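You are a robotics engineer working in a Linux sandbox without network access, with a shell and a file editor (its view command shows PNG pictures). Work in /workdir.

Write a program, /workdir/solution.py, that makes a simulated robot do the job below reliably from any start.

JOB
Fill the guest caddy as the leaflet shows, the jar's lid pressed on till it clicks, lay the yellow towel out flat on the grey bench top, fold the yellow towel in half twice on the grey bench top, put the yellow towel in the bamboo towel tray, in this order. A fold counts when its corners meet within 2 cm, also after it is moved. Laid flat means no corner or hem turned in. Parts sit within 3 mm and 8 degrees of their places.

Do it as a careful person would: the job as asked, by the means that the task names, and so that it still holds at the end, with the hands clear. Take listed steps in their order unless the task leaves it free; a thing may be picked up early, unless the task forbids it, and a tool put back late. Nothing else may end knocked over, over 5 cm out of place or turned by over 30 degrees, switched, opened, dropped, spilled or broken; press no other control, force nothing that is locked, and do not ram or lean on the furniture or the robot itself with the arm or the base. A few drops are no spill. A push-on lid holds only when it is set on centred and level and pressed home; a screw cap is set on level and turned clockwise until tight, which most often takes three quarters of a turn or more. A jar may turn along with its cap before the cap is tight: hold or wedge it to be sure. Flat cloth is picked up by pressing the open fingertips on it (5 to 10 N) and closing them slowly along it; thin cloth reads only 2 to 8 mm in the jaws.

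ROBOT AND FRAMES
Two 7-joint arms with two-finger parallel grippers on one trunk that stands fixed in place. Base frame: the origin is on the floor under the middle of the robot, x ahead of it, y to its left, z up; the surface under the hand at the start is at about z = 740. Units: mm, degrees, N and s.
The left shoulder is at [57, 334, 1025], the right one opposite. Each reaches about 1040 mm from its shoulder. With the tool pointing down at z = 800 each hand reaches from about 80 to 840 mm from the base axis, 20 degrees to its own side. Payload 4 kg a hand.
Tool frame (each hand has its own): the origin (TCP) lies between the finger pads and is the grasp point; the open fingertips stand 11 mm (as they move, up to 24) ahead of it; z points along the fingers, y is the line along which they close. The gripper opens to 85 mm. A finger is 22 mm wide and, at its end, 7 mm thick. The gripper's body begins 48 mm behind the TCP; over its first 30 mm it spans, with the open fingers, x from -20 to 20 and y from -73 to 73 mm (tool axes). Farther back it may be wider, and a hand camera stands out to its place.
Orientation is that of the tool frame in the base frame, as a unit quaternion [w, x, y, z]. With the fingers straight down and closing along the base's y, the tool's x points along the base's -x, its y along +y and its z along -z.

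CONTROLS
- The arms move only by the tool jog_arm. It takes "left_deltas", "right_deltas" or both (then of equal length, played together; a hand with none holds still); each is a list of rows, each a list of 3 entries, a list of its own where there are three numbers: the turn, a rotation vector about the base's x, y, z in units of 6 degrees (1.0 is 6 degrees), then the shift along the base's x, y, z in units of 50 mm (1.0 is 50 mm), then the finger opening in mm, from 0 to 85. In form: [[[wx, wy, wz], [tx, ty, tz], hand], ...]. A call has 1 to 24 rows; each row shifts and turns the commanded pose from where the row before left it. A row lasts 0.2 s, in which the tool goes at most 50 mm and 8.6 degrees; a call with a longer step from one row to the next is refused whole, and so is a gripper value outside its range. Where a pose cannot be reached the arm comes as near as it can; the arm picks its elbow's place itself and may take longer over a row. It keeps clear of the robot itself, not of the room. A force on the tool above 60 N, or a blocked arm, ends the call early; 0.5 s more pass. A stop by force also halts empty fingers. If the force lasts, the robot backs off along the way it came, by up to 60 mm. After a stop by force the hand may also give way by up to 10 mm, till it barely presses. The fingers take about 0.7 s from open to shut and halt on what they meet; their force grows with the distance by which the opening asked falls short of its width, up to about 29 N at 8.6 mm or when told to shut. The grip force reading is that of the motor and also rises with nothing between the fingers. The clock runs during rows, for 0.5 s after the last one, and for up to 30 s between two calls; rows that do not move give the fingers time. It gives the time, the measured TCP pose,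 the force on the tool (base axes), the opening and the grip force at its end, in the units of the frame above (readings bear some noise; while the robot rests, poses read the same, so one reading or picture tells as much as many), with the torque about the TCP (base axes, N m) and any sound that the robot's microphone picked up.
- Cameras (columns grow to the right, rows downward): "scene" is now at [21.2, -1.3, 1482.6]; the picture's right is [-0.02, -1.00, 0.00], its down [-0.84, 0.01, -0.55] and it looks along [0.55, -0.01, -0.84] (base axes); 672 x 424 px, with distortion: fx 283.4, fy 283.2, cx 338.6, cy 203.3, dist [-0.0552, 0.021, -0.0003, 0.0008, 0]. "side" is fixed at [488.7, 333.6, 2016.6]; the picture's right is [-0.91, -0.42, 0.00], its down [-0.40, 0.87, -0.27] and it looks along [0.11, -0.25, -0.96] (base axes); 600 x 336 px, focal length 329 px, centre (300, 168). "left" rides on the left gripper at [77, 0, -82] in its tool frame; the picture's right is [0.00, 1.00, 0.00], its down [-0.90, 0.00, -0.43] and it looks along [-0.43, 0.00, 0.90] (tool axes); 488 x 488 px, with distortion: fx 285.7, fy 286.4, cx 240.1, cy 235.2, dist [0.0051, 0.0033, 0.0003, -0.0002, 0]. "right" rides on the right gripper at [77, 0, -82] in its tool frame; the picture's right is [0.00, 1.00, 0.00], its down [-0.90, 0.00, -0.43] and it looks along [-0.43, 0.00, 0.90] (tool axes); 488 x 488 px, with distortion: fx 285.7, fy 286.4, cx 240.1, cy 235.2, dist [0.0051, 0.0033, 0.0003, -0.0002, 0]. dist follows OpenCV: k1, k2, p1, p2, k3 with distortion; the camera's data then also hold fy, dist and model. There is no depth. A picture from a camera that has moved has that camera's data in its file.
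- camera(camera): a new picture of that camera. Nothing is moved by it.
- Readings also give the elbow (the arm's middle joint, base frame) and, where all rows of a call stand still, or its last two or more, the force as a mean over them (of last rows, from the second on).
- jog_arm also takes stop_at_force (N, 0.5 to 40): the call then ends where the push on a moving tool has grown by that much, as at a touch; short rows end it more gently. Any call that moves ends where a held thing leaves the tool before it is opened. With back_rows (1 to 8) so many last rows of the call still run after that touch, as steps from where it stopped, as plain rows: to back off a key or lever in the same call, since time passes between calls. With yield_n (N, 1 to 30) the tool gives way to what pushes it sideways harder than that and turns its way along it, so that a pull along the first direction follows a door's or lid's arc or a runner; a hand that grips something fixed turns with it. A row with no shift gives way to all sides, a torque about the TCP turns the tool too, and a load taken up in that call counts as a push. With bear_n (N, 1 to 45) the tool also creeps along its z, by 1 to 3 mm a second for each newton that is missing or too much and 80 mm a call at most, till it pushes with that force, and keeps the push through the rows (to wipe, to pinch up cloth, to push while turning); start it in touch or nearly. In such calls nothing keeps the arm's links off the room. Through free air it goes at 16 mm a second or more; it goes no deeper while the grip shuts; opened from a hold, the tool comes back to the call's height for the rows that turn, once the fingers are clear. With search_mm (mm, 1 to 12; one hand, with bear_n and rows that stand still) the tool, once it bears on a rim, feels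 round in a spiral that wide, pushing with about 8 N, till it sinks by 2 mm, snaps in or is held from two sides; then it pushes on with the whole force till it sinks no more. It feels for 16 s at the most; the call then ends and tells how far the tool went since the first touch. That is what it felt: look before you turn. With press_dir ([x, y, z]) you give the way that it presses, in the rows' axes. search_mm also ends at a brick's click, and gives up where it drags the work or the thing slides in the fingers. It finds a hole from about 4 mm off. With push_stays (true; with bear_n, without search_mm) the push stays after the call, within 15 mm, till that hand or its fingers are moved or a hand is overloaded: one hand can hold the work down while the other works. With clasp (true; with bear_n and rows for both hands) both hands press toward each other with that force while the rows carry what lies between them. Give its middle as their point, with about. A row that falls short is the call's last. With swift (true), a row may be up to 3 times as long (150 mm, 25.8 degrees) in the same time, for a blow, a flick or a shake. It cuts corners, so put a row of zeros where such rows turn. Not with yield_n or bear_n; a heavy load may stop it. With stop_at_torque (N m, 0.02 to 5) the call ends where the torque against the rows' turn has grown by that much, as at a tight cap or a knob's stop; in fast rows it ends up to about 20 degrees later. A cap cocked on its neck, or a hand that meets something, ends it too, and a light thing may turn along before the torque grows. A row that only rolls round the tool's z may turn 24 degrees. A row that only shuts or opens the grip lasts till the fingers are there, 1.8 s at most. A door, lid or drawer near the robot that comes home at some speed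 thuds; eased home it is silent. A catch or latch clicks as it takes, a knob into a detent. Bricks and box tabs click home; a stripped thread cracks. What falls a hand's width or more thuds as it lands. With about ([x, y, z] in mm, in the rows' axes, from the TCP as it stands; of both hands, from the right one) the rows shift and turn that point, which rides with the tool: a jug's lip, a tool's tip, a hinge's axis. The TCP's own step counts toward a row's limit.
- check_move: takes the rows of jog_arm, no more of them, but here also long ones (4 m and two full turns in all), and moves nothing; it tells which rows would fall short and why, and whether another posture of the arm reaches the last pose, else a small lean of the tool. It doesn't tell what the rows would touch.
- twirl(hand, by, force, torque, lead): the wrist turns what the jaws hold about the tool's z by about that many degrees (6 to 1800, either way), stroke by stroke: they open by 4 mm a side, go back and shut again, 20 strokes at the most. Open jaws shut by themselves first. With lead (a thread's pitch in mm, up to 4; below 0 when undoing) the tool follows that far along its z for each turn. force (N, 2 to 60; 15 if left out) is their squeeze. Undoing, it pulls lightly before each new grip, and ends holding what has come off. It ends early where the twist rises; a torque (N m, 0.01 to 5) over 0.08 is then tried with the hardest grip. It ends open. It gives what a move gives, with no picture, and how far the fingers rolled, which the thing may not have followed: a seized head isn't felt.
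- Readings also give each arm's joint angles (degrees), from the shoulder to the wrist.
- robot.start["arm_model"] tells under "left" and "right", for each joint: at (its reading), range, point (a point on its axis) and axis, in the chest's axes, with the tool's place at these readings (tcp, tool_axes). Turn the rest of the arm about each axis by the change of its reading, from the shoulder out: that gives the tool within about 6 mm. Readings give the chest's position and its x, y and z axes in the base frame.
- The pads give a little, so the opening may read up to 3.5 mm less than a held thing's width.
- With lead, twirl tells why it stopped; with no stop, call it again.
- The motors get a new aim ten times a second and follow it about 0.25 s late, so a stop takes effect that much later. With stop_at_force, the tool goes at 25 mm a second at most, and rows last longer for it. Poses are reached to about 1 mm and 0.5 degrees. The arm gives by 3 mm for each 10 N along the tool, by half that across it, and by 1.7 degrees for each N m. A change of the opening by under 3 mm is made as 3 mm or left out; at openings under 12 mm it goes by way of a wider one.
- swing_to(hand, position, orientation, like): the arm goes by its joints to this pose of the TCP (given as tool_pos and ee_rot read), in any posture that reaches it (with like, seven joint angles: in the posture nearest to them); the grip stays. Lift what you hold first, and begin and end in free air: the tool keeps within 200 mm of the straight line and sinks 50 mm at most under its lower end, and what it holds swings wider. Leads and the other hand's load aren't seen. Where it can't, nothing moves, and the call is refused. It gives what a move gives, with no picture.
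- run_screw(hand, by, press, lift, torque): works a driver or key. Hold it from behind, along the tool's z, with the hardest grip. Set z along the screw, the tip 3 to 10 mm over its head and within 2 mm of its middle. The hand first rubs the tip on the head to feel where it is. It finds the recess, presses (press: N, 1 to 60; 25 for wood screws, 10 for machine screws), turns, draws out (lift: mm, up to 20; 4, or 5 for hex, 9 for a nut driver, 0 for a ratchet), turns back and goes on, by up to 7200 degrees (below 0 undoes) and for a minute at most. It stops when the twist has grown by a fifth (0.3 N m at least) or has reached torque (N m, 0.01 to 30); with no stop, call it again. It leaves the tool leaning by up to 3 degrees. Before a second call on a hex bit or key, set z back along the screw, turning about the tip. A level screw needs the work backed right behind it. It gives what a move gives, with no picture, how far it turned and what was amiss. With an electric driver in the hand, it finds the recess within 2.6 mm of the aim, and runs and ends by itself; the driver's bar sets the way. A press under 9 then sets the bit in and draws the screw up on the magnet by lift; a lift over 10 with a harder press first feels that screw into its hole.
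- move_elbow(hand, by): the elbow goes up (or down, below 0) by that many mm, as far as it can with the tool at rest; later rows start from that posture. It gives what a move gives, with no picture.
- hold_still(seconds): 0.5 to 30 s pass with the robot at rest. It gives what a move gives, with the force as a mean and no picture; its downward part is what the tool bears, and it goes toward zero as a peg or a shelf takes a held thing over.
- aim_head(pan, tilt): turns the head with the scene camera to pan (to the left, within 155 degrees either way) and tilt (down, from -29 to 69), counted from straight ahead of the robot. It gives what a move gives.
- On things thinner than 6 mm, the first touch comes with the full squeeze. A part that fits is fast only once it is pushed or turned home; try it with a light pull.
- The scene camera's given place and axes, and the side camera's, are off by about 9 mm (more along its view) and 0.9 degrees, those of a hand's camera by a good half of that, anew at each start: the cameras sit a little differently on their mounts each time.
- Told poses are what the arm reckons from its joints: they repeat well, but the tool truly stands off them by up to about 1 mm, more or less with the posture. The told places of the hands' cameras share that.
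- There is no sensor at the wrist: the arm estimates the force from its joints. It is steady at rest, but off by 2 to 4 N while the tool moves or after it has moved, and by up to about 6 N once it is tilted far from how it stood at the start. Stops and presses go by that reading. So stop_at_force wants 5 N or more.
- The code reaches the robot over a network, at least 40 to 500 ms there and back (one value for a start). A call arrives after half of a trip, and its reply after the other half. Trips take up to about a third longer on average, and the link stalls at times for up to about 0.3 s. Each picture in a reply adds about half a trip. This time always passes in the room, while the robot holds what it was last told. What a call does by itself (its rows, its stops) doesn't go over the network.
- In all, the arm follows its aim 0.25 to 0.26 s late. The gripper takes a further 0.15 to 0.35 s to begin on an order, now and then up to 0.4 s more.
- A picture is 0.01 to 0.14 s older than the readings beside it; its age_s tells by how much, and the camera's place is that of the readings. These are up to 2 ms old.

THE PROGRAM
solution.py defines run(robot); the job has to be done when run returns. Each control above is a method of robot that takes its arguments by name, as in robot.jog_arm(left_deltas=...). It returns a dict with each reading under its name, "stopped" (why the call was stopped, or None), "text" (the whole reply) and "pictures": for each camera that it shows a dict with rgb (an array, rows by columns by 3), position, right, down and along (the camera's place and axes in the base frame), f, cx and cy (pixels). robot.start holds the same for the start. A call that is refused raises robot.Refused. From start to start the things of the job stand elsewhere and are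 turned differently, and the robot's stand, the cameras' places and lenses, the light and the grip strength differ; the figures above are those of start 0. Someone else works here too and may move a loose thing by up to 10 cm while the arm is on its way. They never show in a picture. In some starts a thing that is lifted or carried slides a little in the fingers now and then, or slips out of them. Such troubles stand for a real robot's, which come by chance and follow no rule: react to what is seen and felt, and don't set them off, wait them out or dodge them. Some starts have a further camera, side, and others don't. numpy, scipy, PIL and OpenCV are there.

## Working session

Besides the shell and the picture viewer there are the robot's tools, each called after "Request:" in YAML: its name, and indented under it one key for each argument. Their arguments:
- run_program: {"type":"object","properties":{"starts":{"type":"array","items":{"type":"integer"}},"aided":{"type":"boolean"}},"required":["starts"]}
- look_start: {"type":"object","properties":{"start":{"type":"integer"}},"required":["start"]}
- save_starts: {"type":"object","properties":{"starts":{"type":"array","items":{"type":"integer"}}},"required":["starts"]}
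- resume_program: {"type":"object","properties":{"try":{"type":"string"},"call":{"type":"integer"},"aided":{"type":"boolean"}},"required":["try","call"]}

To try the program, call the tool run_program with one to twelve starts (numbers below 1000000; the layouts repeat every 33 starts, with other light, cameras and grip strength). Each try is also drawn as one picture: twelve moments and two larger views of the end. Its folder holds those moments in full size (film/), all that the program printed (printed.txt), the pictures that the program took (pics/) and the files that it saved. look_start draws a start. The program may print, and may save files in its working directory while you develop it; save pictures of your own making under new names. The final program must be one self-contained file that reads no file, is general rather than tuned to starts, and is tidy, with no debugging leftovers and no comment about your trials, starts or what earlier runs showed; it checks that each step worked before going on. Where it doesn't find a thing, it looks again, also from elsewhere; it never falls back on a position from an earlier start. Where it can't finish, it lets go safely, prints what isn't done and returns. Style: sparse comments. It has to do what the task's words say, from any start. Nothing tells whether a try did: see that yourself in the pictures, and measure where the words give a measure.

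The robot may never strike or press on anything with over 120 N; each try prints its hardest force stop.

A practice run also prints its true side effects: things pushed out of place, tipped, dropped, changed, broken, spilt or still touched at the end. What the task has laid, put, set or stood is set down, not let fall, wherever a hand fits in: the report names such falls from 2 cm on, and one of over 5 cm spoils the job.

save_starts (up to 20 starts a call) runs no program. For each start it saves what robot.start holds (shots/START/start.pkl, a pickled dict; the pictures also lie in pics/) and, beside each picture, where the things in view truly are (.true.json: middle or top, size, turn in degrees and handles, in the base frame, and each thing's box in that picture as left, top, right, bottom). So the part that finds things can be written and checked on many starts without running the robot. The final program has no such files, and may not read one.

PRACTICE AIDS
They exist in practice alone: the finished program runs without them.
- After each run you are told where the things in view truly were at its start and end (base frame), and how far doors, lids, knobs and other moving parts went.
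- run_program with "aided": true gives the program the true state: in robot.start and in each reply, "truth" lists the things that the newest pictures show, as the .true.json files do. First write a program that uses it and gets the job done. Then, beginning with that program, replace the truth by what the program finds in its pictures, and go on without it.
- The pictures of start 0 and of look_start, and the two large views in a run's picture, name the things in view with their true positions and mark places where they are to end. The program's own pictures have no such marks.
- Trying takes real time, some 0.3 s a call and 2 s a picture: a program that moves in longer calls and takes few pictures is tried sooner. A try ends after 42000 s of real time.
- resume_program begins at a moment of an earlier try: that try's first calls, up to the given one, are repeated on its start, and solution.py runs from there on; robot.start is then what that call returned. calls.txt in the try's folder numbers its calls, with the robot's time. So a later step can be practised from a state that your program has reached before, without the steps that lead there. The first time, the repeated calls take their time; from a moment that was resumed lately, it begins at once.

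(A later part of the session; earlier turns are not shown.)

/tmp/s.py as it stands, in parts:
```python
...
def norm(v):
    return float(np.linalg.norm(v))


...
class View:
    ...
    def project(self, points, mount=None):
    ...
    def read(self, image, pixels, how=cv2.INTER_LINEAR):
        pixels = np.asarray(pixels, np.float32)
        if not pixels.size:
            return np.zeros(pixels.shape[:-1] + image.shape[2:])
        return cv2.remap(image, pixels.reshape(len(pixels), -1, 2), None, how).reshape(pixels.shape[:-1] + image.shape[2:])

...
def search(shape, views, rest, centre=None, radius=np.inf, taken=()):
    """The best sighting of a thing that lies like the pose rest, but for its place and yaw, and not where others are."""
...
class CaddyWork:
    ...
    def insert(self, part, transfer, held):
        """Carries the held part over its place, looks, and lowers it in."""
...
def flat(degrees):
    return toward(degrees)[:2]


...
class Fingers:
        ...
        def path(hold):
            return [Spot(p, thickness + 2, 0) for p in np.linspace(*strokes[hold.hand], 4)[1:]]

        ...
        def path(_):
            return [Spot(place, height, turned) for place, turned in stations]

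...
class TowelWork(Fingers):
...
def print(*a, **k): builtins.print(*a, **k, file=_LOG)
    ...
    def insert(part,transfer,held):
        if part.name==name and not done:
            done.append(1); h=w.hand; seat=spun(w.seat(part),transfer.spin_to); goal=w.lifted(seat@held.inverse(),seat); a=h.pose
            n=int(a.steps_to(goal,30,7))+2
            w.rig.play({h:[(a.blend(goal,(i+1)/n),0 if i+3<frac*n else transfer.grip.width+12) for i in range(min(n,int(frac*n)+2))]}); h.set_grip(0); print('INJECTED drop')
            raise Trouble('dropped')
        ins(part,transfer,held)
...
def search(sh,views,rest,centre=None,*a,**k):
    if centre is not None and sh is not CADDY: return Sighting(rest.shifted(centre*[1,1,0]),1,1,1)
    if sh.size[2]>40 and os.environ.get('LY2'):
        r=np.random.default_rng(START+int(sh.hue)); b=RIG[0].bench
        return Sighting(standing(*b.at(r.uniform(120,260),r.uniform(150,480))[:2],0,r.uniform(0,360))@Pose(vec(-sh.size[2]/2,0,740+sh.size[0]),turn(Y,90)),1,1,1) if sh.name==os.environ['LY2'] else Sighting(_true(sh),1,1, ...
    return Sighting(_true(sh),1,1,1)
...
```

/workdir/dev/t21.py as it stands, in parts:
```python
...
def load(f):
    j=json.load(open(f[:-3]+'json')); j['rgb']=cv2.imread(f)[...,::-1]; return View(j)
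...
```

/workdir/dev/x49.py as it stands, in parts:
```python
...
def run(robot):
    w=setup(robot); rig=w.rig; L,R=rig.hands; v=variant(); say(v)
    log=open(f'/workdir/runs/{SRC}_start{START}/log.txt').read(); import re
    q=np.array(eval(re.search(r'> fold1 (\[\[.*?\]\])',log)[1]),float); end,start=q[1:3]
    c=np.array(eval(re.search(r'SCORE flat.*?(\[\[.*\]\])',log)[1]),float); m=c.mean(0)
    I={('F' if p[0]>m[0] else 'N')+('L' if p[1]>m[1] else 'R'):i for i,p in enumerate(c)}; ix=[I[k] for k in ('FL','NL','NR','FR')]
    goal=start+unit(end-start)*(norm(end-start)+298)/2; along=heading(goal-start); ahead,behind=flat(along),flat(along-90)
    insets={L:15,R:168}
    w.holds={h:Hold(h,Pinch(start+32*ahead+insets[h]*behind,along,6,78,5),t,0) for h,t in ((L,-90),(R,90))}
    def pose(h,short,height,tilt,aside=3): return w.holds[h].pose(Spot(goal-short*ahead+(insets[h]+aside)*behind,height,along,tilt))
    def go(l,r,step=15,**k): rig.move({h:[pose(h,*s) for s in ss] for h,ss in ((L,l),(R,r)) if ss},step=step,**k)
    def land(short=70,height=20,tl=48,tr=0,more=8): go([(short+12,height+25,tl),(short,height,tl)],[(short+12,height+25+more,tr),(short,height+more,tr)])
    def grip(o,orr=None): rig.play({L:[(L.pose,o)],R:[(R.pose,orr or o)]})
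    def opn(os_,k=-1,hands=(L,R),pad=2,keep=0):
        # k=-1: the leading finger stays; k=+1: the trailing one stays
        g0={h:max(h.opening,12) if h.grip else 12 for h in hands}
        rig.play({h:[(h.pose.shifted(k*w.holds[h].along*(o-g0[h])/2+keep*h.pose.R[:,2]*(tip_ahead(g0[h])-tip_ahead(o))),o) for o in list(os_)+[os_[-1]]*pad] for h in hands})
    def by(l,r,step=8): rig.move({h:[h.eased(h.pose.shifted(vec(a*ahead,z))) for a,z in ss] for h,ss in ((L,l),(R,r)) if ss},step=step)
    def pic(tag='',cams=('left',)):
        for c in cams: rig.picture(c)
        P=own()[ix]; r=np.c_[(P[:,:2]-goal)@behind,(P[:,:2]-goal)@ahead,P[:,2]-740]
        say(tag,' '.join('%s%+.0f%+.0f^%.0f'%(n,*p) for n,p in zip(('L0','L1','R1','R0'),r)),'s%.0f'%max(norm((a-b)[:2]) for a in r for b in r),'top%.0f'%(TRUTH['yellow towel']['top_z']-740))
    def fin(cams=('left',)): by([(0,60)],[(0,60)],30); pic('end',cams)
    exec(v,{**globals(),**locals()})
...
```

```bash
cd /workdir/dev; cat p35_caddy.py
```

```text
# ---------------------------------------------------------------- filling the caddy

TRAY_FLOOR, CLEAR_HEIGHT = 6.0, 100.0
PITCHES = {0: 0, 12: 0.5, -12: 0.8, 22: 1.5, -22: 2, 32: 3, -32: 3.5, 45: 5, -45: 5.5}

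# Where each part belongs in the caddy's frame, and how deep it goes in there.
SEATS = {**{part: (standing(x, 70, 8), 18) for part, x in zip(BOTTLES, (-60, -20, 20, 60))},
         JAR: (standing(-40, 8, 8), 18), TUMBLER: (standing(40, 8, 8), 18), LID: (standing(-40, 8, 47.2), 6.8),
         DISH: (standing(0, -60, 8), 6), SOAP: (standing(0, -60, 12), 13)}

# The middle of the pads' contact, the line they close along, and how far they may reach below that middle.
Grip = namedtuple("Grip", "point closing width opening room cost")
GRIPS = {**dict.fromkeys(BOTTLES, [Grip((0, 0, 48), 0, 28, 40, 11, 0), Grip((0, 0, 73), 0, 19, 31, 6, 2)]),
         JAR: [Grip((0, 0, 35), 0, 48, 60, 12, 0)], TUMBLER: [Grip((0, 0, 62), 0, 50, 62, 15, 0)],
         LID: [Grip((0, 0, 12.5), 0, 48, 60, 4, 0)],
         DISH: [Grip((0, 28, 12.8), 90, 4, 14, 4.2, 0), Grip((44, 0, 12.8), 0, 4, 14, 4.2, 1.5)],
         SOAP: [Grip((0, 0, 17), 90, 40, 48, 5, 0), Grip((0, 0, 17), 0, 70, 82, 5, 2)]}
Transfer = namedtuple("Transfer", "grip tool goal spin_from spin_to then")


@functools.cache
def gripper_balls(opening):
    """Points (x, y, z, radius) that cover the gripper and its camera."""
    palm, _, *fingers = gripper_blocks(opening, 14)
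    points = np.vstack([a + t * (b - a) for part in (palm, *fingers)
                        for a, b in itertools.combinations(part, 2) for t in (0, 0.25, 0.5, 0.75, 1)])
    points = np.unique(points.round(1), axis=0)
    return np.vstack([np.c_[points, np.zeros(len(points))], TOOL_BALLS[TOOL_BALLS[:, 2] < -90]])


def upright(pose):
    return pose.R[2, 2] > 0.8


def lying(part, z):
    """The pose of a round part on its side, with its middle over the origin."""
    return Pose(vec(-part.size[2] / 2, 0, z + part.size[0]), turn(Y, 90))


def spun(pose, degrees):
    return pose @ standing(0, 0, 0, degrees)


class CaddyWork:
    def __init__(self, rig):
        self.rig, self.hand = rig, rig.left
        self.caddy, self.loose, self.placed, self.last_seen = None, {}, {}, {}
        self.spoilt = {part: [] for part in PARTS}

    @property
    def bench(self):
        return self.rig.bench

    def things(self):
        return {**self.loose, **{part: self.caddy @ pose for part, pose in self.placed.items()}}

    def seat(self, part):
        seat, under = SEATS[part][0], {LID: JAR, SOAP: DISH}.get(part)
        if under in self.placed:
            seat = Pose(vec(self.placed[under].p[:2], seat.p[2]), seat.R)
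        return self.caddy @ seat

    def seated(self, part, pose):
        seat = self.seat(part)
        return (norm((pose.p - seat.p)[:2]) < 2.4 and abs(pose.p[2] - seat.p[2]) < 3 and pose.R[2, 2] > 0.997
                and (not part.period or abs(wrap(pose.yaw - seat.yaw, part.period)) < 5))

    # ---- looking

    def masked(self, view, shape, held=()):
        """The view without the things that may stand in front of a shape."""
        view, eye, things = copy.copy(view), view.camera().p, self.things()
        view.free = view.free.copy()
        for other, pose in [*things.items(), *held]:
            if shape is CADDY or (other is not shape and shape in things and (other, shape) not in ((JAR, LID), (DISH, SOAP))
                                  and norm((pose.p - eye)[:2]) < norm((things[shape].p - eye)[:2])):
                view.hide(pose.apply(other.points), 5)
        return view

    def twins(self, part):
        return [(other, pose) for other, pose in self.things().items() if other is not part and other.hue == part.hue]

    def find_caddy(self):
        for x, y, yaw in ((370, 160, 25), (330, 0, 0), (330, 300, 70)):
            view = self.hand.look_at(self.bench.at(x, y), yaw, 0, 430)
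            if self.placed and self.check_caddy(view):
                return
            sighting = search(CADDY, [view], standing(0, 0, self.bench.z))
            report("find", CADDY, sighting)
            if sighting.good:
                self.caddy = sighting.pose.at_height(self.bench.z)
                return
        raise Trouble("the caddy was not found")

    def calibrate(self):
        """Sets the seats of both hand cameras by the empty caddy."""
        left, right = self.rig.hands
        right.park()
        self.find_caddy()
        self.caddy = calibrate(left, self.caddy, ((-25, 20), (25, -5), (70, 22), (115, 0)))
        left.park()
        calibrate(right, self.caddy, ((20, 20), (65, 32), (100, 12)))
        right.park()

    def survey(self):
        views = [self.hand.look_at(self.bench.at(440, 430, 30), yaw, pitch, 300) for yaw, pitch in ((90, 8), (40, 18))]
        self.rig.resurvey(views)
        for part in sorted(PARTS, key=lambda part: -part.reach):
            sighting = search(part, views, standing(0, 0, self.bench.z + TRAY_FLOOR), taken=self.twins(part))
            report("survey", part, sighting)
            if sighting.merit > 0.6:
                self.loose[part] = sighting.pose

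    def sight(self, part, views, centre=None, radius=np.inf):
        """Finds a part that may stand, lie or lean anywhere."""
        def at(height, *region):
            rests = [standing(0, 0, self.bench.z + height), lying(part, self.bench.z + height)][:1 + (part.size[2] > 40)]
            return [search(part, views, rest, *region, self.twins(part)) for rest in rests]

        sightings = at(0, centre, radius) + at(TRAY_FLOOR, centre, radius)
        if centre is None or norm((centre - self.caddy.p)[:2]) < CADDY.reach + radius:
            for height in {14, 26, SEATS[part][0].p[2]}:
                sightings += at(height, *((self.caddy.p, CADDY.reach) if centre is None else (centre, radius)))
        sightings.sort(key=lambda sighting: -sighting.merit)
        free = best_of(fit(part, sighting.pose, views, [4, 4, 6, 8, 8, 8], (9, 7, 5, 4, 3, 2, 1.5)) for sighting in sightings[:3])
        report("level", part, sightings[0], sightings[0].pose.R[:, 2])
        report("free", part, free, free.pose.R[:, 2])
        return free if free.merit > sightings[0].merit + 0.07 else sightings[0]

    def find_part(self, part):
        """Looks for a part round where it last was, then all over the bench."""
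        def look_round(target, manners, distance):
            target = np.clip(vec(target[:2], self.bench.z + 20), self.bench.at(60, -380), self.bench.at(520, 470, 20))
            views = []
            for yaw, pitch in manners:
                with contextlib.suppress(Trouble):
                    views.append(self.hand.look_at(target, yaw, pitch, distance))
            return views or [self.hand.look()]

        targets = [self.bench.at(*place) for place in ((430, 420), (370, 180), (150, 380), (150, 80), (400, -120))]
        for target in [self.last_seen[part]] * (part in self.last_seen) + targets:
            sighting = self.sight(part, look_round(target, ((80, 8), (20, 8)), 340))
            if sighting.merit > 0.42:
                centre = part.middle(sighting.pose)
                sighting = self.sight(part, look_round(centre, ((-10, 20), (50, 0), (105, 20)), 250), centre, 25)
                if sighting.merit > 0.58:
                    self.loose[part] = sighting.pose
                    return
        raise Trouble(f"the {part.name} was not found")

    def check_caddy(self, view, held=()):
        """Takes up the caddy's place from a picture; false if it is not to be seen there."""
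        hidden = self.masked(view, CADDY, held)
        sighting = fit(CADDY, self.caddy, [hidden], [1, 1, 0, 0, 0, 0.7])
        moved = fit(CADDY, self.caddy, [hidden], [8, 8, 0, 0, 0, 4], (14, 10, 7, 5, 3, 2, 1.5))
        report("caddy", CADDY, sighting, sighting.pose.p - self.caddy.p, round(moved.support, 2), moved.pose.p - self.caddy.p)
        if moved.support > sighting.support + 0.05:
            sighting = moved
        if sighting.support < 0.6:
            before, self.caddy = self.caddy, search(CADDY, [view], standing(0, 0, self.bench.z), self.caddy.p, 150).pose
            sighting = fit(CADDY, self.caddy, [self.masked(view, CADDY, held)])
            self.caddy = before
            report("caddy again", CADDY, sighting)
        if sighting.support < 0.6 or sighting.seen < 0.12:
            return False
        if sighting.seen > 0.36 or sighting.pose.steps_to(self.caddy, 2.5, 1.5) > 1:
            self.caddy = sighting.pose
        return True

    def confirm(self, part):
        """Looks whether a part sits in its place."""
        yaw = np.clip(wrap(self.hand.pose.yaw + 135) + 45, -20, 110)
        for yaw in (yaw, yaw + 70 * np.sign(45.5 - yaw)):
            view = self.hand.look_at(self.caddy.p + 25 * Z, yaw, 8, 250)
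            self.placed[part] = self.caddy.inverse() @ self.seat(part)
            if self.check_caddy(view):
                sighting = fit(part, self.seat(part), [self.masked(view, part)], [2, 2, 0, 0, 0, 2 * bool(part.period)], (5, 4, 3, 2, 1.5))
                report("placed", part, sighting, self.caddy.inverse().apply(sighting.pose.p) - SEATS[part][0].p)
                if sighting.good and self.seated(part, sighting.pose):
                    self.placed[part] = self.placed[part].blend(self.caddy.inverse() @ sighting.pose, 0.5)
                    return
        del self.placed[part]
        raise Trouble(f"the {part.name} is not in its place")

    # ---- planning

    def clearance(self, tool, opening, part, floor):
        balls = gripper_balls(opening)
        points, radii = tool.apply(balls[:, :3]), balls[:, 3]
        gaps = [self.bench.room(points) - 5, points[:, 2] - floor, CADDY.distance(self.caddy, points)]
        gaps += [other.distance(pose, points) for other, pose in self.things().items()
                 if other is not part and norm((pose.p - tool.p)[:2]) < 180]
        gaps = np.min(gaps, axis=0) - radii
        return gaps.min(), gaps[points[:, 2] > points[:, 2].min() + 14].min()

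    def lifted(self, tool, pose):
        return tool.shifted(Z * (self.bench.z + CLEAR_HEIGHT + 25 * (not upright(pose)) - pose.p[2]))

    def free_spot(self, part):
        others = [(CADDY, self.caddy), *[thing for thing in self.things().items() if thing[0] is not part]]
        spots = np.array([self.bench.at(x, y) for x in (170, 120) for y in (330, 270, 390)])
        room = np.min([shape.distance(pose, spots) for shape, pose in others], axis=0)
        return standing(*spots[np.minimum(room, 150).argmax()])

    def choose(self, part):
        """A part that lies is stood up first, or before that laid where it can be."""
        if upright(self.loose[part]):
            transfer = self.plan(part, self.seat(part), PITCHES)
        else:
            spot = self.free_spot(part)
            transfer = (self.plan(part, spot, {45: 0, -45: 0, 58: 1, -58: 1})
                        or self.plan(part, standing(*spot.p[:2], 0, 250) @ lying(part, spot.p[2]), {90: 0, -90: 0, 70: 1, -70: 1, 110: 1, -110: 1}))
        if transfer is None:
            raise Trouble(f"there is no way to take the {part.name}")
        return transfer

    def plan(self, part, goal, pitches):
        """The grip and the turns about the part's axis that best suit both ends of its way."""
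        hand, source = self.hand, self.loose[part]
        floor = min(source.p[2], source.apply(part.points)[:, 2].min()) + 1

        def options(pose, tool, grip, floor):
            for spin in range(0, 360, part.period or 15):
                down = spun(pose, spin) @ tool
                wrists = [at.apply([0, 0, -hand.chain.lengths[2]]) for at in (down, self.lifted(down, pose))]
                span = max(norm(wrist - hand.chain.shoulder) for wrist in wrists)
                room = self.bench.room(wrists[0]) - 46
                if span < 722 and room > 15 and down.R[2, 2] < -0.5:
                    tips, rest = self.clearance(down, grip.opening, part, floor)
                    tight = tips < (-3 if part is SOAP else 0.5) or rest < 2
                    if min(tips, rest) > -4:
                        yield max(0, span - 685) / 10 + max(0, 12 - rest) / 2.5 + max(0, 60 - room) / 15 + 6 * tight, spin, down

        ranked, spoilt = [], self.spoilt[part]
        for grip, side, pitch in itertools.product(GRIPS[part], (90, -90) if part is DISH else (90,), pitches):
            R = facing(grip.closing + side, pitch)
            sine, cosine = sorted(np.abs(R[2, ::2]))
            beyond = (grip.room - 11 * sine) / cosine
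            tool = Pose(grip.point + (beyond - tip_ahead(grip.width)) * R[:, 2], R)
            ends = list(options(goal, tool, grip, self.bench.z))
            for a, b in itertools.product(options(source, tool, grip, floor) if ends else (), ends):
                turning = norm(rotvec(b[2].R @ a[2].R.T))
                aside = norm((b[2].apply([60, 0, 0]) - self.caddy.p)[:2]) * upright(source)
                cost = grip.cost + pitches[pitch] * max(1, 8 / grip.room) + a[0] + b[0] + turning / 120 + aside / 100
                cost += 3 * sum(a[2].steps_to(failed, 12, 25) < 1 for failed in spoilt)
                if turning < 165:
                    ranked.append((cost + norm(rotvec(a[2].R @ hand.pose.R.T)) / 200, grip, tool, a, b))
        best, chosen = np.inf, None
        for tried, (cost, grip, tool, a, b) in enumerate(sorted(ranked, key=lambda entry: entry[0])[:150]):
            if cost >= best or (chosen and tried > 25):
                break
            then = [a[2], self.lifted(a[2], source), self.lifted(b[2], goal), b[2]]
            strain = hand.route(then[1], then)[0]
            if strain < 10 and cost + strain < best:
                best, chosen = cost + strain, Transfer(grip, tool, goal, a[1], b[1], then)
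                note = (round(cost, 1), round(strain, 1), grip.point, 'pitch', round(np.degrees(np.arccos(-tool.R[2, 2]))), 'yaw', round(wrap(a[2].yaw + 180)), round(wrap(b[2].yaw + 180)), tried)
        report("plan", part.name, chosen and note)
        return chosen

    # ---- handling

    def holding(self, grip):
        return max(1.5, grip.width - 5) < self.hand.opening < grip.width + 3

    def rise(self):
        pose = self.hand.pose
        self.hand.move(pose.at_height(max(pose.p[2], self.bench.z + CLEAR_HEIGHT + 35)), may_stop=True, roughly=True)

    def let_go(self, grip):
        self.hand.set_grip(grip.opening)
        self.rise()

    def take(self, part):
        """Grips a part; gives the chosen transfer and the part's pose in the tool frame."""
        hand = self.hand
        for _ in range(3):
            before = self.loose[part]
            middle = self.last_seen[part] = part.middle(before)
            transfer = self.choose(part)
            hand.travel(transfer.then[1], transfer.then, grip=85)
            sighting = search(part, [self.masked(hand.look(), part)], before.shifted(-middle * [1, 1, 0]), middle, 8)
            report("hover", part, sighting, sighting.pose.p - before.p)
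            if not sighting.good:
                self.spoilt[part].append(transfer.then[0])
                raise Trouble(f"the {part.name} is not where it was")
            spin = heading(sighting.pose.R.T @ before.R[:, 0])
            self.loose[part] = pose = spun(sighting.pose, spin - wrap(spin, part.period or 1e-6))
            if pose.steps_to(before, 6, 5) < 1:
                break
        else:
            raise Trouble(f"the {part.name} does not keep its place")
        down = spun(pose, transfer.spin_from) @ transfer.tool
        top = pose.apply(part.points)[:, 2].max() - pose.apply(transfer.grip.point)[2]
        hand.move(down.shifted(Z * max(25, top + 22)), grip=transfer.grip.opening)
        hand.move(down, step=5, stop_at_force=10)
        if self.rig.stopped:
            self.spoilt[part].append(down)
            raise Trouble(f"something is in the way at the {part.name}")
        hand.home_in(down, 0.6, 2)
        hand.set_grip(0)
        report("grip", part.name, hand.opening, (hand.pose.p - down.p))
        if not self.holding(transfer.grip):
            self.spoilt[part].append(down)
            self.let_go(transfer.grip)
            raise Trouble(f"the {part.name} was missed")
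        # The pads centre the part between them and leave it where it was along them.
        held, ideal = hand.pose.inverse() @ spun(pose, transfer.spin_from), transfer.tool.inverse()
        return transfer, Pose(vec(held.p[0], ideal.p[1], held.p[2]), ideal.R)

    def gauge(self, part, held, view):
        """How a part really sits in the fingers."""
        tool = self.hand.pose
        steady = fit(part, tool @ held, [view], [0.6, 0.6, 0.5, 0.15, 0.4, 0.4], axes=tool.R)
        slid = max((fit(part, (tool @ held).shifted(-sunk * Z), [view], [3, 0.7, 5, 0.2, 5, 0.7], (10, 7, 5, 3, 2, 1.5), tool.R)
                    for sunk in (0, 7, 14, 21) if sunk < part.size[2] / 2), key=lambda sighting: sighting.support)
        for name, s in (("gauge", steady), ("gauge wide", slid)):
            report(name, part, s, (tool.inverse() @ s.pose).p - held.p, rotvec((tool.inverse() @ s.pose).R @ held.R.T))
        return tool.inverse() @ (slid if slid.support > steady.support + 0.12 else steady).pose

    def insert(self, part, transfer, held):
        """Carries the held part over its place, looks, and lowers it in."""
        hand, depth = self.hand, SEATS[part][1]
        for _ in range(4):
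            seat = spun(self.seat(part), transfer.spin_to)
            hand.move(self.lifted(seat @ held.inverse(), seat), step=30)
            view = hand.look()
            if not self.holding(transfer.grip):
                raise Trouble(f"the {part.name} slipped out")
            held = self.gauge(part, held, view)
            if not self.check_caddy(view, [(part, hand.pose @ held)]):
                raise Trouble("the caddy is not where it was")
            if norm(self.seat(part).p - seat.p) > 6:
                continue
            home = spun(self.seat(part), transfer.spin_to) @ held.inverse()
            above = home.shifted(Z * (depth + 4))
            hand.move(above, step=20)
            hand.home_in(above, 0.35)
            hand.move(home.shifted(-2 * Z), step=2.5, stop_at_force=6)
            report("insert", part.name, hand.pose.p - home.p, hand.force, bool(self.rig.stopped))
            if 3.5 < hand.pose.p[2] - home.p[2] < depth + 4 and part is not SOAP:
                hand.stay(2, bear_n=8, search_mm=4, **PRESS)
                report("search", part.name, hand.pose.p - home.p, hand.force)
            if hand.pose.p[2] - home.p[2] < max(3.5, depth / 2.5):
                return
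            hand.move(self.lifted(hand.pose, seat))
        raise Trouble(f"the {part.name} does not go in")

    def set_down(self, tool, pose):
        self.hand.move(self.lifted(tool, pose), step=25)
        self.hand.move(tool.shifted(18 * Z), step=20)
        self.hand.move(tool.shifted(-6 * Z), step=3, stop_at_force=6)

    def put(self, part):
        """Brings a standing part to its place, or a lying one a step on."""
        hand = self.hand
        transfer, held = self.take(part)
        source, down = self.loose.pop(part), hand.pose
        try:
            hand.move(self.lifted(down, source), step=25)
            if upright(source):
                self.insert(part, transfer, held)
            else:
                self.set_down(spun(transfer.goal, transfer.spin_to) @ held.inverse(), transfer.goal)
                self.loose[part] = transfer.goal
        except Trouble:
            self.rig.wait(1)
            if self.holding(transfer.grip):
                self.rise()
                self.set_down(down, source)
            raise
        finally:
            self.last_seen[part] = hand.pose.apply([0, 0, 20])
            self.let_go(transfer.grip)

    def press_lid(self):
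        """Pushes on the middle of the lid with shut fingers till it clicks."""
        hand, top = self.hand, self.things()[LID].apply(LID.size * Z)
        options = sorted((hand.eased(Pose(top + 24 * Z, facing(yaw))) for yaw in range(-90, 181, 15)),
                         key=lambda pose: norm(rotvec(pose.R @ hand.pose.R.T)))
        down = next((pose for pose in options if hand.route(pose.shifted(70 * Z), [pose])[0] < 6), None)
        if down is None:
            raise Trouble("there is no way to press the lid")
        hand.travel(down.shifted(70 * Z), [down], grip=0)
        hand.move(down.shifted(8 * Z), step=20)
        hand.home_in(down.shifted(8 * Z), 0.7, 2)
        hand.move(down.shifted(-4 * Z), step=3, stop_at_force=6)
        report("touch", hand.pose.p - down.p, hand.force)
        for force in (20, 33, 45):
            if not self.clicked():
                hand.stay(6, bear_n=force, push_stays=True, **PRESS)
                report("press", force, hand.pose.p - down.p, hand.force, self.rig.sounds)
        if not self.clicked():
            hand.shift(-2.5 * Z, may_stop=True)
            report("press more", hand.pose.p - down.p, hand.force, self.rig.sounds)
        self.rise()
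        if not self.clicked():
            del self.placed[LID]
            raise Trouble("the lid did not click")

    def clicked(self):
        return any("snap" in sound or "click" in sound for sound in self.rig.sounds)

    def fit_part(self, part):
        if part not in self.loose:
            self.find_part(part)
        for _ in range(3):
            if part in self.loose and (part is LID and not self.clicked() or not self.seated(part, self.loose[part])):
                self.put(part)
        self.loose.pop(part, None)
        self.confirm(part)
        if part is LID and not self.clicked():
            self.press_lid()
            self.confirm(part)

    def fill(self):
        def mend():
            self.loose.pop(part, None)
            self.placed.pop(part, None)
            self.rise()
            self.find_caddy()

        persist(self.calibrate, 3)
        self.survey()
        for part in PARTS:
            self.rig.sounds.clear()
            persist(lambda: self.fit_part(part), 5, mend)
```

```bash
cd /workdir/dev; cat flatpics.py t21.py folds.py four.py opens.py pick.py; ls ../runs | tr '\n' ' ' | tail -c 2500
```

```text
import cv2,numpy as np,re,sys
sys.path.insert(0,'/workdir/dev'); from pick import pic
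ims=[]
for a in sys.argv[1:]:
    d='/workdir/runs/'+a.replace(':','_start'); log=open(d+'/log.txt').read()
    n=re.findall(r'#(\d+) camera',log.split('SCORE flat')[0])[-1]; f,l=pic(d,n); im=cv2.imread(f)[90:350,110:400]
    im=cv2.resize(im,(390,350),interpolation=cv2.INTER_CUBIC); cv2.putText(im,a,(3,12),0,.45,(0,0,255)); ims.append(im)
cv2.imwrite('/workdir/v/a.png',np.vstack([np.hstack(ims[i:i+4]) for i in range(0,len(ims),4)]))
import json,glob,re,sys,os,numpy as np,cv2
sys.path.insert(0,'/workdir/dev'); from pick import pic
ns={}; exec(open('/workdir/solution.py').read(),ns); globals().update({k:v for k,v in ns.items() if k!='print'})
def load(f):
    j=json.load(open(f[:-3]+'json')); j['rgb']=cv2.imread(f)[...,::-1]; return View(j)
if __name__=='__main__':
  for d in sorted(glob.glob('/workdir/runs/04[79]_start*')+glob.glob('/workdir/runs/054_start*')):
    L=open(d+'/log.txt').read().split('\n'); i=next((i for i,l in enumerate(L) if '> quad' in l),None)
    if i is None: continue
    cam=next(l for l in L[i::-1] if 'camera' in l); T=np.array(eval(re.search(r"'(\[\[.*?\]\])'",cam)[1]))[:,:2]
    t=[t for f in glob.glob(f"/workdir/shots/{int(d.split(chr(116))[-1])%33}/pics/*.true.json") for t in json.load(open(f))["things"] if t["name"]=="grey bench top"][0]["top"]; bench=Bench(t[0]-390,t[1]+570,740.)
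    v=load(pic(d,cam.split()[0][1:])[0]); tray=standing(*bench.at(420,-440))
    o=see_towel([v],bench,743,[tray.apply(BAMBOO.points)])
    M=cv2.moments(o.rim.astype(np.float32)); mid=np.array([M['m10'],M['m01']])/M['m00']
    cs=sorted(o.corners,key=lambda c:-(norm(c.p-mid)-max(0,abs(c.angle-85)-15)*2))
    print(d[-12:],*['%s %d a%d'%('T%d'%np.linalg.norm(T-c.p,axis=1).argmin() if np.linalg.norm(T-c.p,axis=1).min()<22 else 'f',norm(c.p-mid),c.angle) for c in cs[:3]],sep='|')
# folds.py RUN... : top leaf minus bottom leaf after fold 1 (L, R); after fold 2 the same pairs, and the step between the pairs' middles
import sys,glob,re,numpy as np
for run in sys.argv[1:]:
  for d in sorted(glob.glob(f'/workdir/runs/{run}_start*')):
    log=open(d+'/log.txt').read(); out=[d.split('start')[-1]]
    S={m[1]:(float(m[2]),int(m[3]),np.array(eval(m[4]),float)[:,:2]) for m in re.finditer(r'SCORE (\w+) t ([\d.]+) .*spread (\d+) .*?(\[\[.*\]\])',log)}
    Q={m[1]:(np.array(eval(m[2]),float),re.sub(r'\. *',' ',m[3]).strip()) for m in re.finditer(r'> (fold1|fold2|slid) (\[\[.*?\]\]) \[(.*?)\]',log)}
    out.append('T%d B%d'%(log.count('> Trouble'),log.count('> blunt')))
    if 'fold1' in S:
        c=S['flat'][2]; m=c.mean(0); I={('F' if p[0]>m[0] else 'N')+('L' if p[1]>m[1] else 'R'):i for i,p in enumerate(c)}
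        out.append('t%.0f%s'%(S['flat'][0],'' if (I['FR']-I['FL'])%4==1 else ' acw'))
        t,b=('F','N') if 'CARRY' in log else ('N','F')
        f=S['fold1'][2]; ac=f[I[b+'L']]-f[I[b+'R']]; w=np.linalg.norm(ac); ac/=w; A=np.array([[ac[1],-ac[0]],ac]); ix=[I[k] for k in (b+'L',t+'L',b+'R',t+'R')]
        L0,L1,R0,R1=f[ix]@A.T; out.append('F1 L%+3.0f%+3.0f R%+3.0f%+3.0f w%.0f'%(*(L1-L0),*(R1-R0),w)+(' [%s]'%Q['fold1'][1] if 'fold1' in Q else ''))
        if 'fold2' in S:
            o=L0; L0,L1,R0,R1=S['fold2'][2][ix]@A.T; q=Q['fold1'][0]@A.T
            out.append('F2 R%+3.0f%+3.0f mid%+3.0f%+3.0f R1-q%+3.0f%+3.0f moved%+3.0f%+3.0f sp%d [%s]'%(*(R1-R0),*(R0+R1-L0-L1)/2,*(R1-q[1]),*(L0-o),S['fold2'][1],Q['fold2'][1]))
    out+=['%s%d'%(k[0],S[k][1]) for k in ('slid','tray') if k in S]
    if len(out)>2: print(*out,sep='|')
# four.py RUN...: corners L1, R1, R0 relative to L0 in the frame of the halved towel (x to the crease, y left), with heights
import sys,glob,re,numpy as np
for run in sys.argv[1:]:
  for d in sorted(glob.glob(f'/workdir/runs/{run}_start*')):
    log=open(d+'/log.txt').read()
    ev=[(m[1],int(m[3]),np.array(eval(m[4]),float)) for m in re.finditer(r'SCORE (\w+) t ([\d.]+) .*spread (\d+) .*?(\[\[.*\]\])',log)]
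    Q=[(m[1],np.array(eval(m[2]),float)) for m in re.finditer(r'> (fold1|fold2|slid) (\[\[.*?\]\])',log)]
    out=[d.split('start')[-1]]
    for tag,sp,c in ev:
        if tag=='flat':
            m=c.mean(0); I={('F' if p[0]>m[0] else 'N')+('L' if p[1]>m[1] else 'R'):i for i,p in enumerate(c)}; ix=[I[k] for k in ('FL','NL','NR','FR')]; continue
        P=c[ix]
        if tag=='fold1':
            ac=(P[0]-P[3])[:2]; ac/=np.linalg.norm(ac); A=np.array([[ac[1],-ac[0]],ac]); Q.pop(0); continue
        if tag=='slid': 
            q=Q.pop(0)[1]; ac=q[0]-q[1]+q[3]-q[2]; ac/=np.linalg.norm(ac); A=np.array([ac,[-ac[1],ac[0]]])
        if tag=='fold2': Q.pop(0)
        if tag=='tray': A=np.eye(2)
        r=(P[1:,:2]-P[0,:2])@A.T
        out.append(tag[0]+' '+' '.join('%+3.0f%+4.0f'%tuple(v) for v in r)+' z'+','.join('%d'%(z-740) for z in P[:,2])+' s%d'%sp)
    if len(out)>1: print(*out,sep=' | ')
import sys,glob,re
for run in sys.argv[1:]:
  for d in sorted(glob.glob(f'/workdir/runs/{run}_start*')):
    try: log=open(d+'/log.txt').read().split('\n')
    except: continue
    out=[]; 
    for l in log:
        if m:=re.search(r'> tip \(array.*\), (\d+), (\d+)\)',l): out.append(f'T{m[1]}/{m[2]}')
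        elif '> peaks []' in l: out.append('blunt')
        elif m:=re.search(r'> quad .*\]\] \[(.*?)\] .* ([\d.]+)$',l): out.append('q%s:%s'%(m[1].replace(', ',''),m[2]))
        elif '> Trouble' in l: out.append('!'+l.split('Trouble')[1][:14].strip().replace(' ','_'))
        elif m:=re.search(r"> plan .*'right'.*'left'.*52.0",l): out.append('LA')
        elif 'SCORE flat' in l: out.append('FLAT'); break
    if any(o[0]=='T' for o in out): print(d.split('/')[-1].replace('_start',':'),*out[1:])
import cv2,numpy as np,glob,re,sys
# pick.py RUN cols size x0,y0,w  start:#n ... : chosen pictures by log number
def pic(d,n):
    log=open(d+'/log.txt').read().split('\n'); cams=[l for l in log if re.match(r'#\d+ camera',l)]
    fs=[f for f in sorted(glob.glob(d+'/pics/*.png')) if not f.split('/')[-1].startswith('000')][-len(cams):]
    return next((f,l) for f,l in zip(fs,cams) if l.startswith(f'#{n} '))
if __name__=='__main__':
    run,cols,sz=sys.argv[1],int(sys.argv[2]),int(sys.argv[3]); x,y,w=map(int,sys.argv[4].split(',')); ims=[]
    for a in sys.argv[5:]:
        s,ns=a.split(':')
        for n in ns.split(','):
            f,l=pic(f'/workdir/runs/{run}_start{s}',n); im=cv2.imread(f)
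            im=im[60:400,230:570] if 'scene' in f else im[y:y+w,x:x+w]
            im=cv2.resize(im,(sz,sz),interpolation=cv2.INTER_CUBIC); cv2.putText(im,f'{s} #{n}',(3,12),0,.45,(0,0,255)); ims.append(im)
            print(s,n,re.sub(r"[',()]","",l.split(' ',3)[3]).replace('] [','|'))
    while len(ims)%cols: ims.append(ims[0]*0)
    cv2.imwrite('/workdir/v/a.png',np.vstack([np.hstack(ims[i:i+cols]) for i in range(0,len(ims),cols)]))
003_start0 004_start0 005_start0 006_start0 007_start0 007_start1 007_start2 008_start0 008_start1 008_start10 008_start11 008_start2 008_start3 008_start4 008_start5 008_start6 008_start7 008_start8 008_start9 009_start11 010_start11 011_start11 012_start11 013_start11 014_start11 015_start11 016_start11 017_start33 017_start34 017_start35 017_start36 017_start37 017_start38 017_start39 017_start40 017_start41 017_start42 017_start49 017_start63 018_start11 019_start11 020_start11 021_start11 022_start11 023_start11 024_start11 025_start11 026_start11 027_start11 028_start11 029_start11 030_start11 031_start11 032_start12 032_start13 032_start14 032_start16 032_start17 032_start2 032_start20 032_start24 032_start25 032_start30 032_start31 032_start32 033_start11 034_start11 035_start11 036_start11 037_start11 038_start11 039_start11 040_start11 041_start11 042_start11 043_start11 044_start11 045_start11 046_start11 047_start67 047_start69 047_start71 047_start78 047_start80 047_start82 047_start83 047_start87 047_start90 047_start94 047_start96 047_start98 048_start102 048_start106 048_start111 048_start115 048_start116 048_start118 048_start120 048_start123 048_start127 048_start129 048_start131 048_start99 049_start132 049_start133 049_start134 049_start135 049_start137 049_start139 049_start144 049_start148 049_start149 049_start156 049_start162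 049_start164 050_start11 051_start11 052_start11 053_start11 054_start165 054_start166 054_start167 054_start170 054_start176 054_start177 054_start179 054_start181 054_start182 054_start186 054_start193 054_start197 055_start11 056_start11 057_start11 058_start11 059_start11 060_start11 061_start11 062_start198 062_start199 062_start200 062_start201 062_start202 062_start203 062_start204 062_start205 062_start210 062_start214 062_start222 062_start230 063_start198 064_start198 065_start198 066_start198 067_start198 068_start198 069_start198 070_start198 071_start198 
```

```bash
cd /workdir/dev; cat > t22.py <<'E'
import sys; sys.path.insert(0,'/workdir/dev')
from t21 import *
import pickle
D=[]
for d in sorted(glob.glob('/workdir/runs/04[789]_start*')+glob.glob('/workdir/runs/054_start*')+glob.glob('/workdir/runs/062_start*')+glob.glob('/workdir/runs/032_start*')):
    log=open(d+'/log.txt').read()
    if 'SCORE flat' not in log: continue
    pre=log.split('SCORE flat')[0]; n=re.findall(r'#(\d+) camera',pre)[-1]
    m=re.findall(r'> quad (\[\[.*?\]\])',pre)
    if not m: continue
    q=np.array(eval(m[-1]),float); c=np.array(eval(re.search(r'SCORE flat.*?(\[\[.*\]\])',log)[1]),float)[:,:2]
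    ix=[int(np.linalg.norm(c-p,axis=1).argmin()) for p in q]
    D.append((d[-12:].split('/')[-1],pic(d,n)[0],q,ix))
pickle.dump(D,open('/tmp/flats.pkl','wb'))
ims=[]
for name,f,q,ix in D:
    v=load(f); a,b=np.meshgrid(np.linspace(0,1,197),np.linspace(0,1,148),indexing='ij'); a,b=a[...,None],b[...,None]
    P=(q[0]*(1-a)+q[1]*a)*(1-b)+(q[3]*(1-a)+q[2]*a)*b
    im=v.read(v.rgb,v.project(np.dstack([P,np.full(P.shape[:2],743)]))); g=np.log(im[...,:2].mean(2)); g-=cv2.GaussianBlur(g,(0,0),8)
    im=np.uint8(np.clip(128+g*1500,0,255)); im=cv2.cvtColor(im,cv2.COLOR_GRAY2BGR); cv2.putText(im,name.replace('start','')+str(ix).replace(', ',''),(3,12),0,.4,(0,0,255)); ims.append(im)
print(len(ims))
while len(ims)%10: ims.append(ims[0]*0)
cv2.imwrite('/workdir/v/a.png',np.vstack([np.hstack(ims[i:i+10]) for i in range(0,len(ims),10)]))
E
python3 t22.py
```

```text
wall clock 1798688362.1940851
45/workdir/dev/t22.py:19: RuntimeWarning: divide by zero encountered in log
  im=v.read(v.rgb,v.project(np.dstack([P,np.full(P.shape[:2],743)]))); g=np.log(im[...,:2].mean(2)); g-=cv2.GaussianBlur(g,(0,0),8)
/workdir/dev/t22.py:19: RuntimeWarning: invalid value encountered in subtract
  im=v.read(v.rgb,v.project(np.dstack([P,np.full(P.shape[:2],743)]))); g=np.log(im[...,:2].mean(2)); g-=cv2.GaussianBlur(g,(0,0),8)
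/workdir/dev/t22.py:20: RuntimeWarning: invalid value encountered in cast
  im=np.uint8(np.clip(128+g*1500,0,255)); im=cv2.cvtColor(im,cv2.COLOR_GRAY2BGR); cv2.putText(im,name.replace('start','')+str(ix).replace(', ',''),(3,12),0,.4,(0,0,255)); ims.append(im)
```

View /workdir/v/a.png

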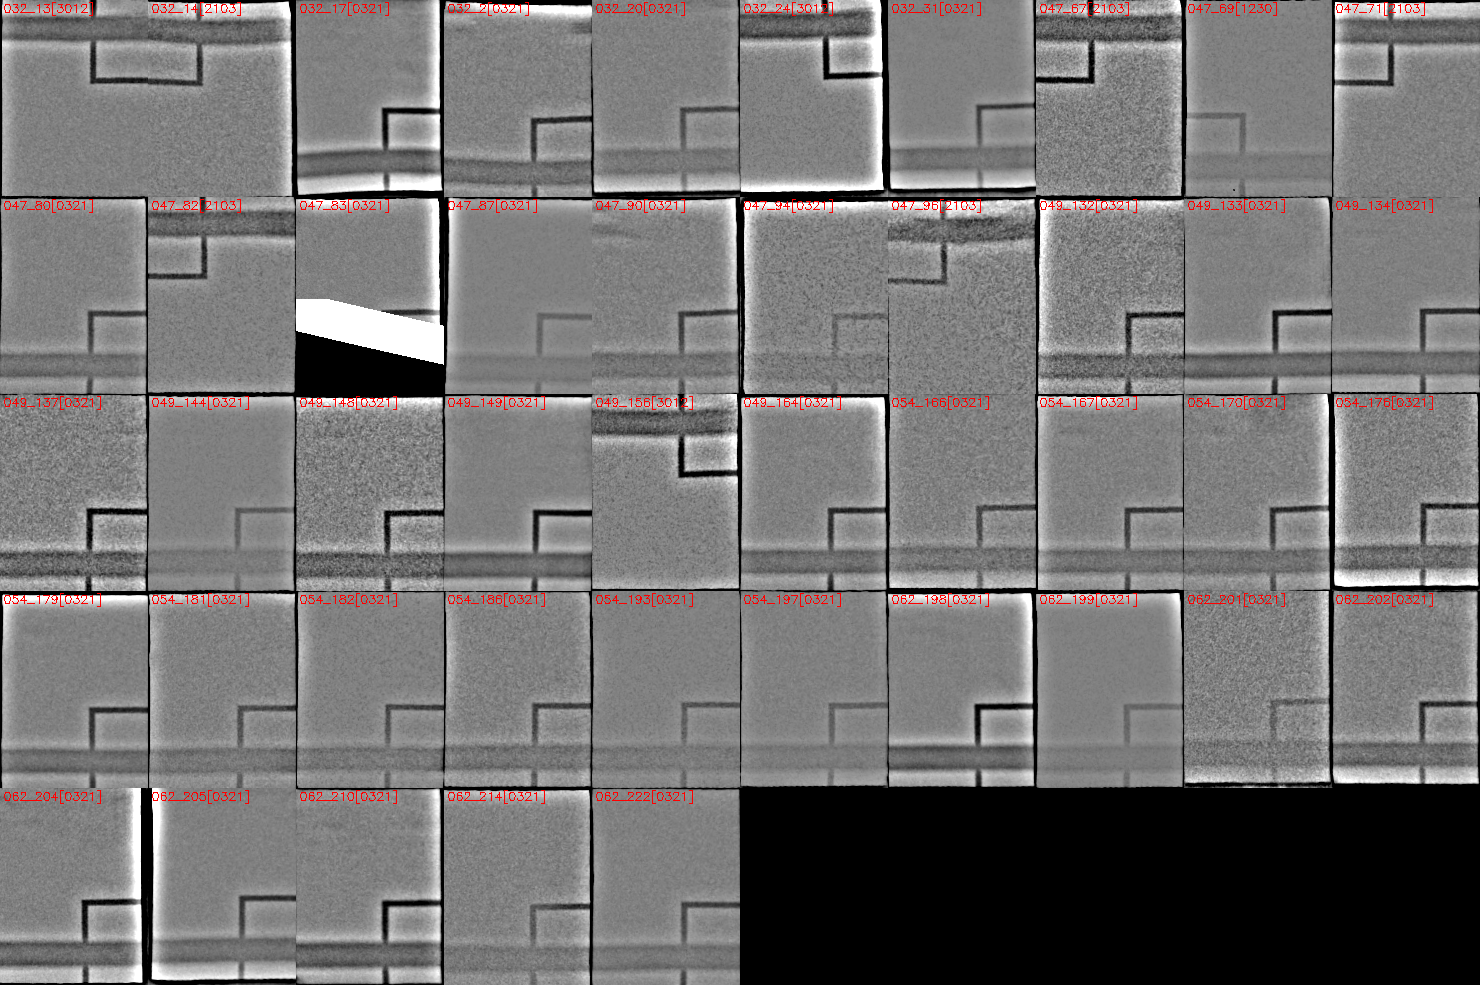

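```bash
cd /workdir; for r in 063 064 065 066 067 068 069 070 071; do echo == $r; grep -v '^#.* jog_a' runs/${r}_start198/log.txt | cut -c1-220 | sed -n 2,30p | grep -v '^#' ; ls runs/${r}_start198/pics | grep png | tail -8 | tr '\n' ' '; done
```

```text
== 063
Traceback (most recent call last):
  File "solution.py", line 2076, in run
    try: f(robot)
         ~^^^^^^^
  File "solution.py", line 2181, in run
    w=setup(robot); rig=w.rig; L,R=rig.hands; v=variant(); say(v)
  File "solution.py", line 2170, in setup
    rig=Rig(robot); RIG.append(rig); b=rig.bench=truth_bench(robot)
  File "solution.py", line 408, in __init__
    self.bench, self.obstacles = find_bench(self.views), []
                                 ~~~~~~~~~~^^^^^^^^^^^^
  File "solution.py", line 670, in find_bench
    places = grid.place(np.dstack(np.indices(sides.shape))) + [FRONT_LIP, BENCH_WIDTH + WALL_GAP]
                                             ^^^^^^^^^^^
AttributeError: 'int' object has no attribute 'shape'

== 064
pic('a'); land(); pic('land'); opn((24,)); pic('24'); opn((36,48)); pic('48'); opn((60,70)); pic('70'); by([(45,32)],[(45,32)]); pic('sw1'); by([(25,13)],[(25,13)]); pic('sw2'); fin()
a L0+11-13^3 L1+0-6^8 R1+10-111^124 R0+17-124^107 s119 top136
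land L0+10-15^3 L1-0-9^8 R1+13-49^51 R0+20-64^36 s59 top64
24 L0+9-17^3 L1-1-11^8 R1+12-57^60 R0+19-72^46 s64 top62
48 L0+9-17^3 L1-1-11^8 R1+9-75^60 R0+12-109^32 s99 top64
70 L0+9-17^3 L1-1-11^8 R1+9-77^53 R0+13-112^32 s102 top62
sw1 L0+9-17^3 L1-1-11^8 R1+10-78^44 R0+13-112^32 s102 top44
sw2 L0+9-17^3 L1-1-11^8 R1+10-78^44 R0+13-112^32 s102 top44
end L0+9-17^3 L1-1-11^8 R1+10-78^44 R0+13-112^32 s102 top44
143_right.png 145_left.png 146_right.png 148_left.png 149_right.png 151_left.png 152_right.png 154_right.png == 065
land(tr=35); say(R.joints,np.degrees(np.arcsin(w.holds[R].along[2]))); opn((24,36,48,60,70)); pic('70'); by([(45,32),(70,45)],[(45,32),(70,45)]); fin()
[ 34.9  66.2  17.2  53.    1.1  92.9 -60.4] -35.105630176477405
70 L0+11-13^3 L1+1-7^8 R1+24-28^72 R0+25-40^71 s41 top87
end L0+11-13^3 L1+1-7^8 R1+9+2^16 R0+7-17^24 s19 top34
135_left.png 138_left.png == 066
land(); opn((24,36,48,60,70),k=1); pic('70'); by([(20,8),(45,30),(70,35)],[(20,8),(45,30),(70,35)]); fin()
70 L0+15+5^2 L1+4+12^5 R1+22+8^51 R0+20+1^51 s19 top63
end L0+22+52^3 L1+15+62^8 R1+22+72^14 R0+17+58^24 s20 top35
135_left.png 138_left.png == 067
land(tr=35); opn((24,36,48,60,70),k=0); pic('70'); by([(25,0),(50,20),(80,25)],[(25,0),(50,20),(80,25)]); fin()
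70 L0+13-0^3 L1+4+8^8 R1+25-5^52 R0+23-13^52 s28 top64
end L0+19+32^3 L1+11+42^8 R1+19+43^16 R0+16+27^24 s16 top39
135_left.png 138_left.png == 068
land(short=55,tr=35); grip(16); opn((24,36,48,60,70)); by([(45,32),(70,45)],[(45,32),(70,45)]); pic()
 L0+11-13^3 L1+0-6^7 R1+9+18^12 R0+9+3^23 s32 top36
137_left.png == 069
land(short=85,tr=35); grip(16); opn((24,36,48,60,70)); by([(45,32),(70,45)],[(45,32),(70,45)]); pic()
 L0+11-13^3 L1-0-7^8 R1+8-9^17 R0+5-30^25 s23 top37
137_left.png == 070
go([(100,45,48),(80,14,48),(68,10,48)],[(100,50,35),(80,20,35),(68,16,35)]); grip(16); opn((24,36,48)); pic(); by([(20,10),(45,22),(70,30)],[(20,10),(45,22),(70,30)]); pic()
 L0+17-1^3 L1+8+6^8 R1+20-24^56 R0+23-30^58 s39 top69
 L0+18-0^3 L1+8+7^8 R1+11-2^15 R0+10-15^25 s22 top35
136_left.png 138_left.png == 071
go([(82,45,20),(70,16,10)],[(82,50,15),(70,20,10)]); say(L.force,R.force); opn((24,36,48,60,70),k=1); pic(); by([(10,8),(40,30),(70,35)],[(10,8),(40,30),(70,35)]); pic()
[-0.2  0.1  3.1] [-4.1  1.   1.4]
 L0+8-25^3 L1-3-21^7 R1+1-12^22 R0+14-37^36 s28 top52
 L0+8-25^3 L1-2-19^7 R1+0-10^15 R0+10-30^31 s22 top44
135_left.png 137_left.png ls: cannot access 'runs/063_start198/pics': No such file or directory
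```

```bash
cd /workdir; python3 - <<'E'
import cv2,numpy as np,glob
fs=sorted(glob.glob('runs/064_start198/pics/*.png')); print([f.split('/')[-1] for f in fs][-16:])
ims=[cv2.imread(f) for f in fs[-14:-10]]
cv2.imwrite('v/a.png',np.vstack([np.hstack(ims[:2]),np.hstack(ims[2:])]))
E
grep -n 'jog_a\|camera' runs/062_start198/log.txt | sed -n '/#9[5-9]\|#10[0-9]/p' | cut -c1-250
```

```text
['133_left.png', '134_right.png', '136_left.png', '137_right.png', '139_left.png', '140_right.png', '142_left.png', '143_right.png', '145_left.png', '146_right.png', '148_left.png', '149_right.png', '151_left.png', '152_right.png', '154_right.png']
122:#95 camera right ('[[436, -21, 743], [255, -255, 745], [256, -250, 751], [432, -9, 748]]', 0.53, 756.0)
127:#96 jog_a t=261.0 w=1637  r [ 405.1 -326.6  900.2] j[  2  15   5 120  -6  44 -29] F[-0.6 -0.8 -1.1] o78.4  
128:#97 jog_a t=264.9 w=1647  l [ 282.3 -236.3  899.1] j[ 50  60 -57  56  49  87 122] F[-1.1  0.4  0.5] o78.4  
129:#98 jog_a t=267.0 w=1652  l [ 281.2 -235.9  769.5] j[ 49  68 -52  65  54  72 117] F[-0.5 -0.9  0.9] o78.4 r [ 404. -327.  769.] j[ -2  33   1 128 -11  17 -24] F[-0.7 -0.1 -0.6] o78.4  
130:#99 jog_a t=268.1 w=1662 {'bear_n': 10.0, 'press_dir': [0, 0, -1]} l [ 281.  -235.1  759.9] j[ 49  69 -52  65  54  71 116] F[-2.9 -0.3  2. ] o78.4 r [ 403.9 -327.6  758.3] j[ -3  35   0 128 -12  15 -23] F[-2.2 -0.5  1.3] o78.4  
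131:#100 jog_a t=271.8 w=1714 {'bear_n': 10.0, 'press_dir': [0, 0, -1]} l [ 302.3 -210.5  769. ] j[ 45  66 -52  70  54  69 117] F[-1.3 -0.3 15.8] o9.1 r [ 425.4 -298.6  768.7] j[  4  35   2 124 -12  19 -27] F[-3.5 -2.  20.7] o8.8  
133:#101 jog_a t=273.8 w=1749  l [ 348.6 -142.4  854.7] j[ 31  57 -58  77  48  73 125] F[ 2.6 -3.5  1.5] o8.0 r [ 469.2 -236.3  862.8] j[ 21  28  11 107  -7  46 -42] F[-3.1  0.7 -1.1] o8.0  
134:#102 jog_a t=275.4 w=1776  l [ 374.7 -110.   857.6] j[ -2  73 -78  89  40  53 147] F[ 0.4 -1.1  0.3] o7.2 r [ 489.6 -212.8  863.9] j[ 22  31  11 102  -8  48 -44] F[-4.3  1.7 -1.3] o8.0  
135:#103 jog_a t=277.4 w=1807  l [415.3 -61.8 784.3] j[-11  88 -78  86  41  54 162] F[-0.4 -0.4  1. ] o7.2 r [ 527.  -167.8  792.2] j[ 26  43  10  96 -10  43 -48] F[-3.9  0.9  0.5] o8.0  
136:#104 jog_a t=279.6 w=1828  l [402.6 -77.2 804.9] j[-10  85 -79  88  40  53 159] F[-0.3  1.1  0.6] o70.4 r [ 509.5 -192.4  791.7] j[ 23  40  10 101 -10  40 -45] F[-1.2 -0.2 -0.8] o70.7  
137:#105 jog_a t=282.4 w=1841  l [444.  -20.7 850.5] j[-16  83 -83  83  36  64 164] F[-4.   1.4  1.4] o70.4 r [ 551.  -135.6  837.5] j[ 28  42  11  86  -9  53 -51] F[-1.6 -0.4 -2.4] o70.7  
138:#106 jog_a t=283.9 w=1844  l [426.8 -45.  935.8] j[  0  57 -76  81  40  72 145] F[-1.2 -0.1  1.4] o70.4 r [ 545.3 -143.1  942.1] j[ 28  33  12  80  -7  67 -52] F[-0.1 -0.8 -1.7] o70.7  
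139:#107 jog_a t=287.6 w=1852  l [ 378.3  353.1 1019.7] j[-65  12 -70 106  12  70  90] F[-0.2 -0.5  1. ] o70.4  
140:#108 jog_a t=291.6 w=1861  r [ 460.4 -113.4  970.8] j[  7  24 -23  94   2  60  63] F[-1.3 -0.6 -0.2] o85.1  
141:#109 camera right ('[[428, -29, 743], [376, -104, 771], [395, -68, 778], [423, -17, 748]]', 0.26, 786.0)
```

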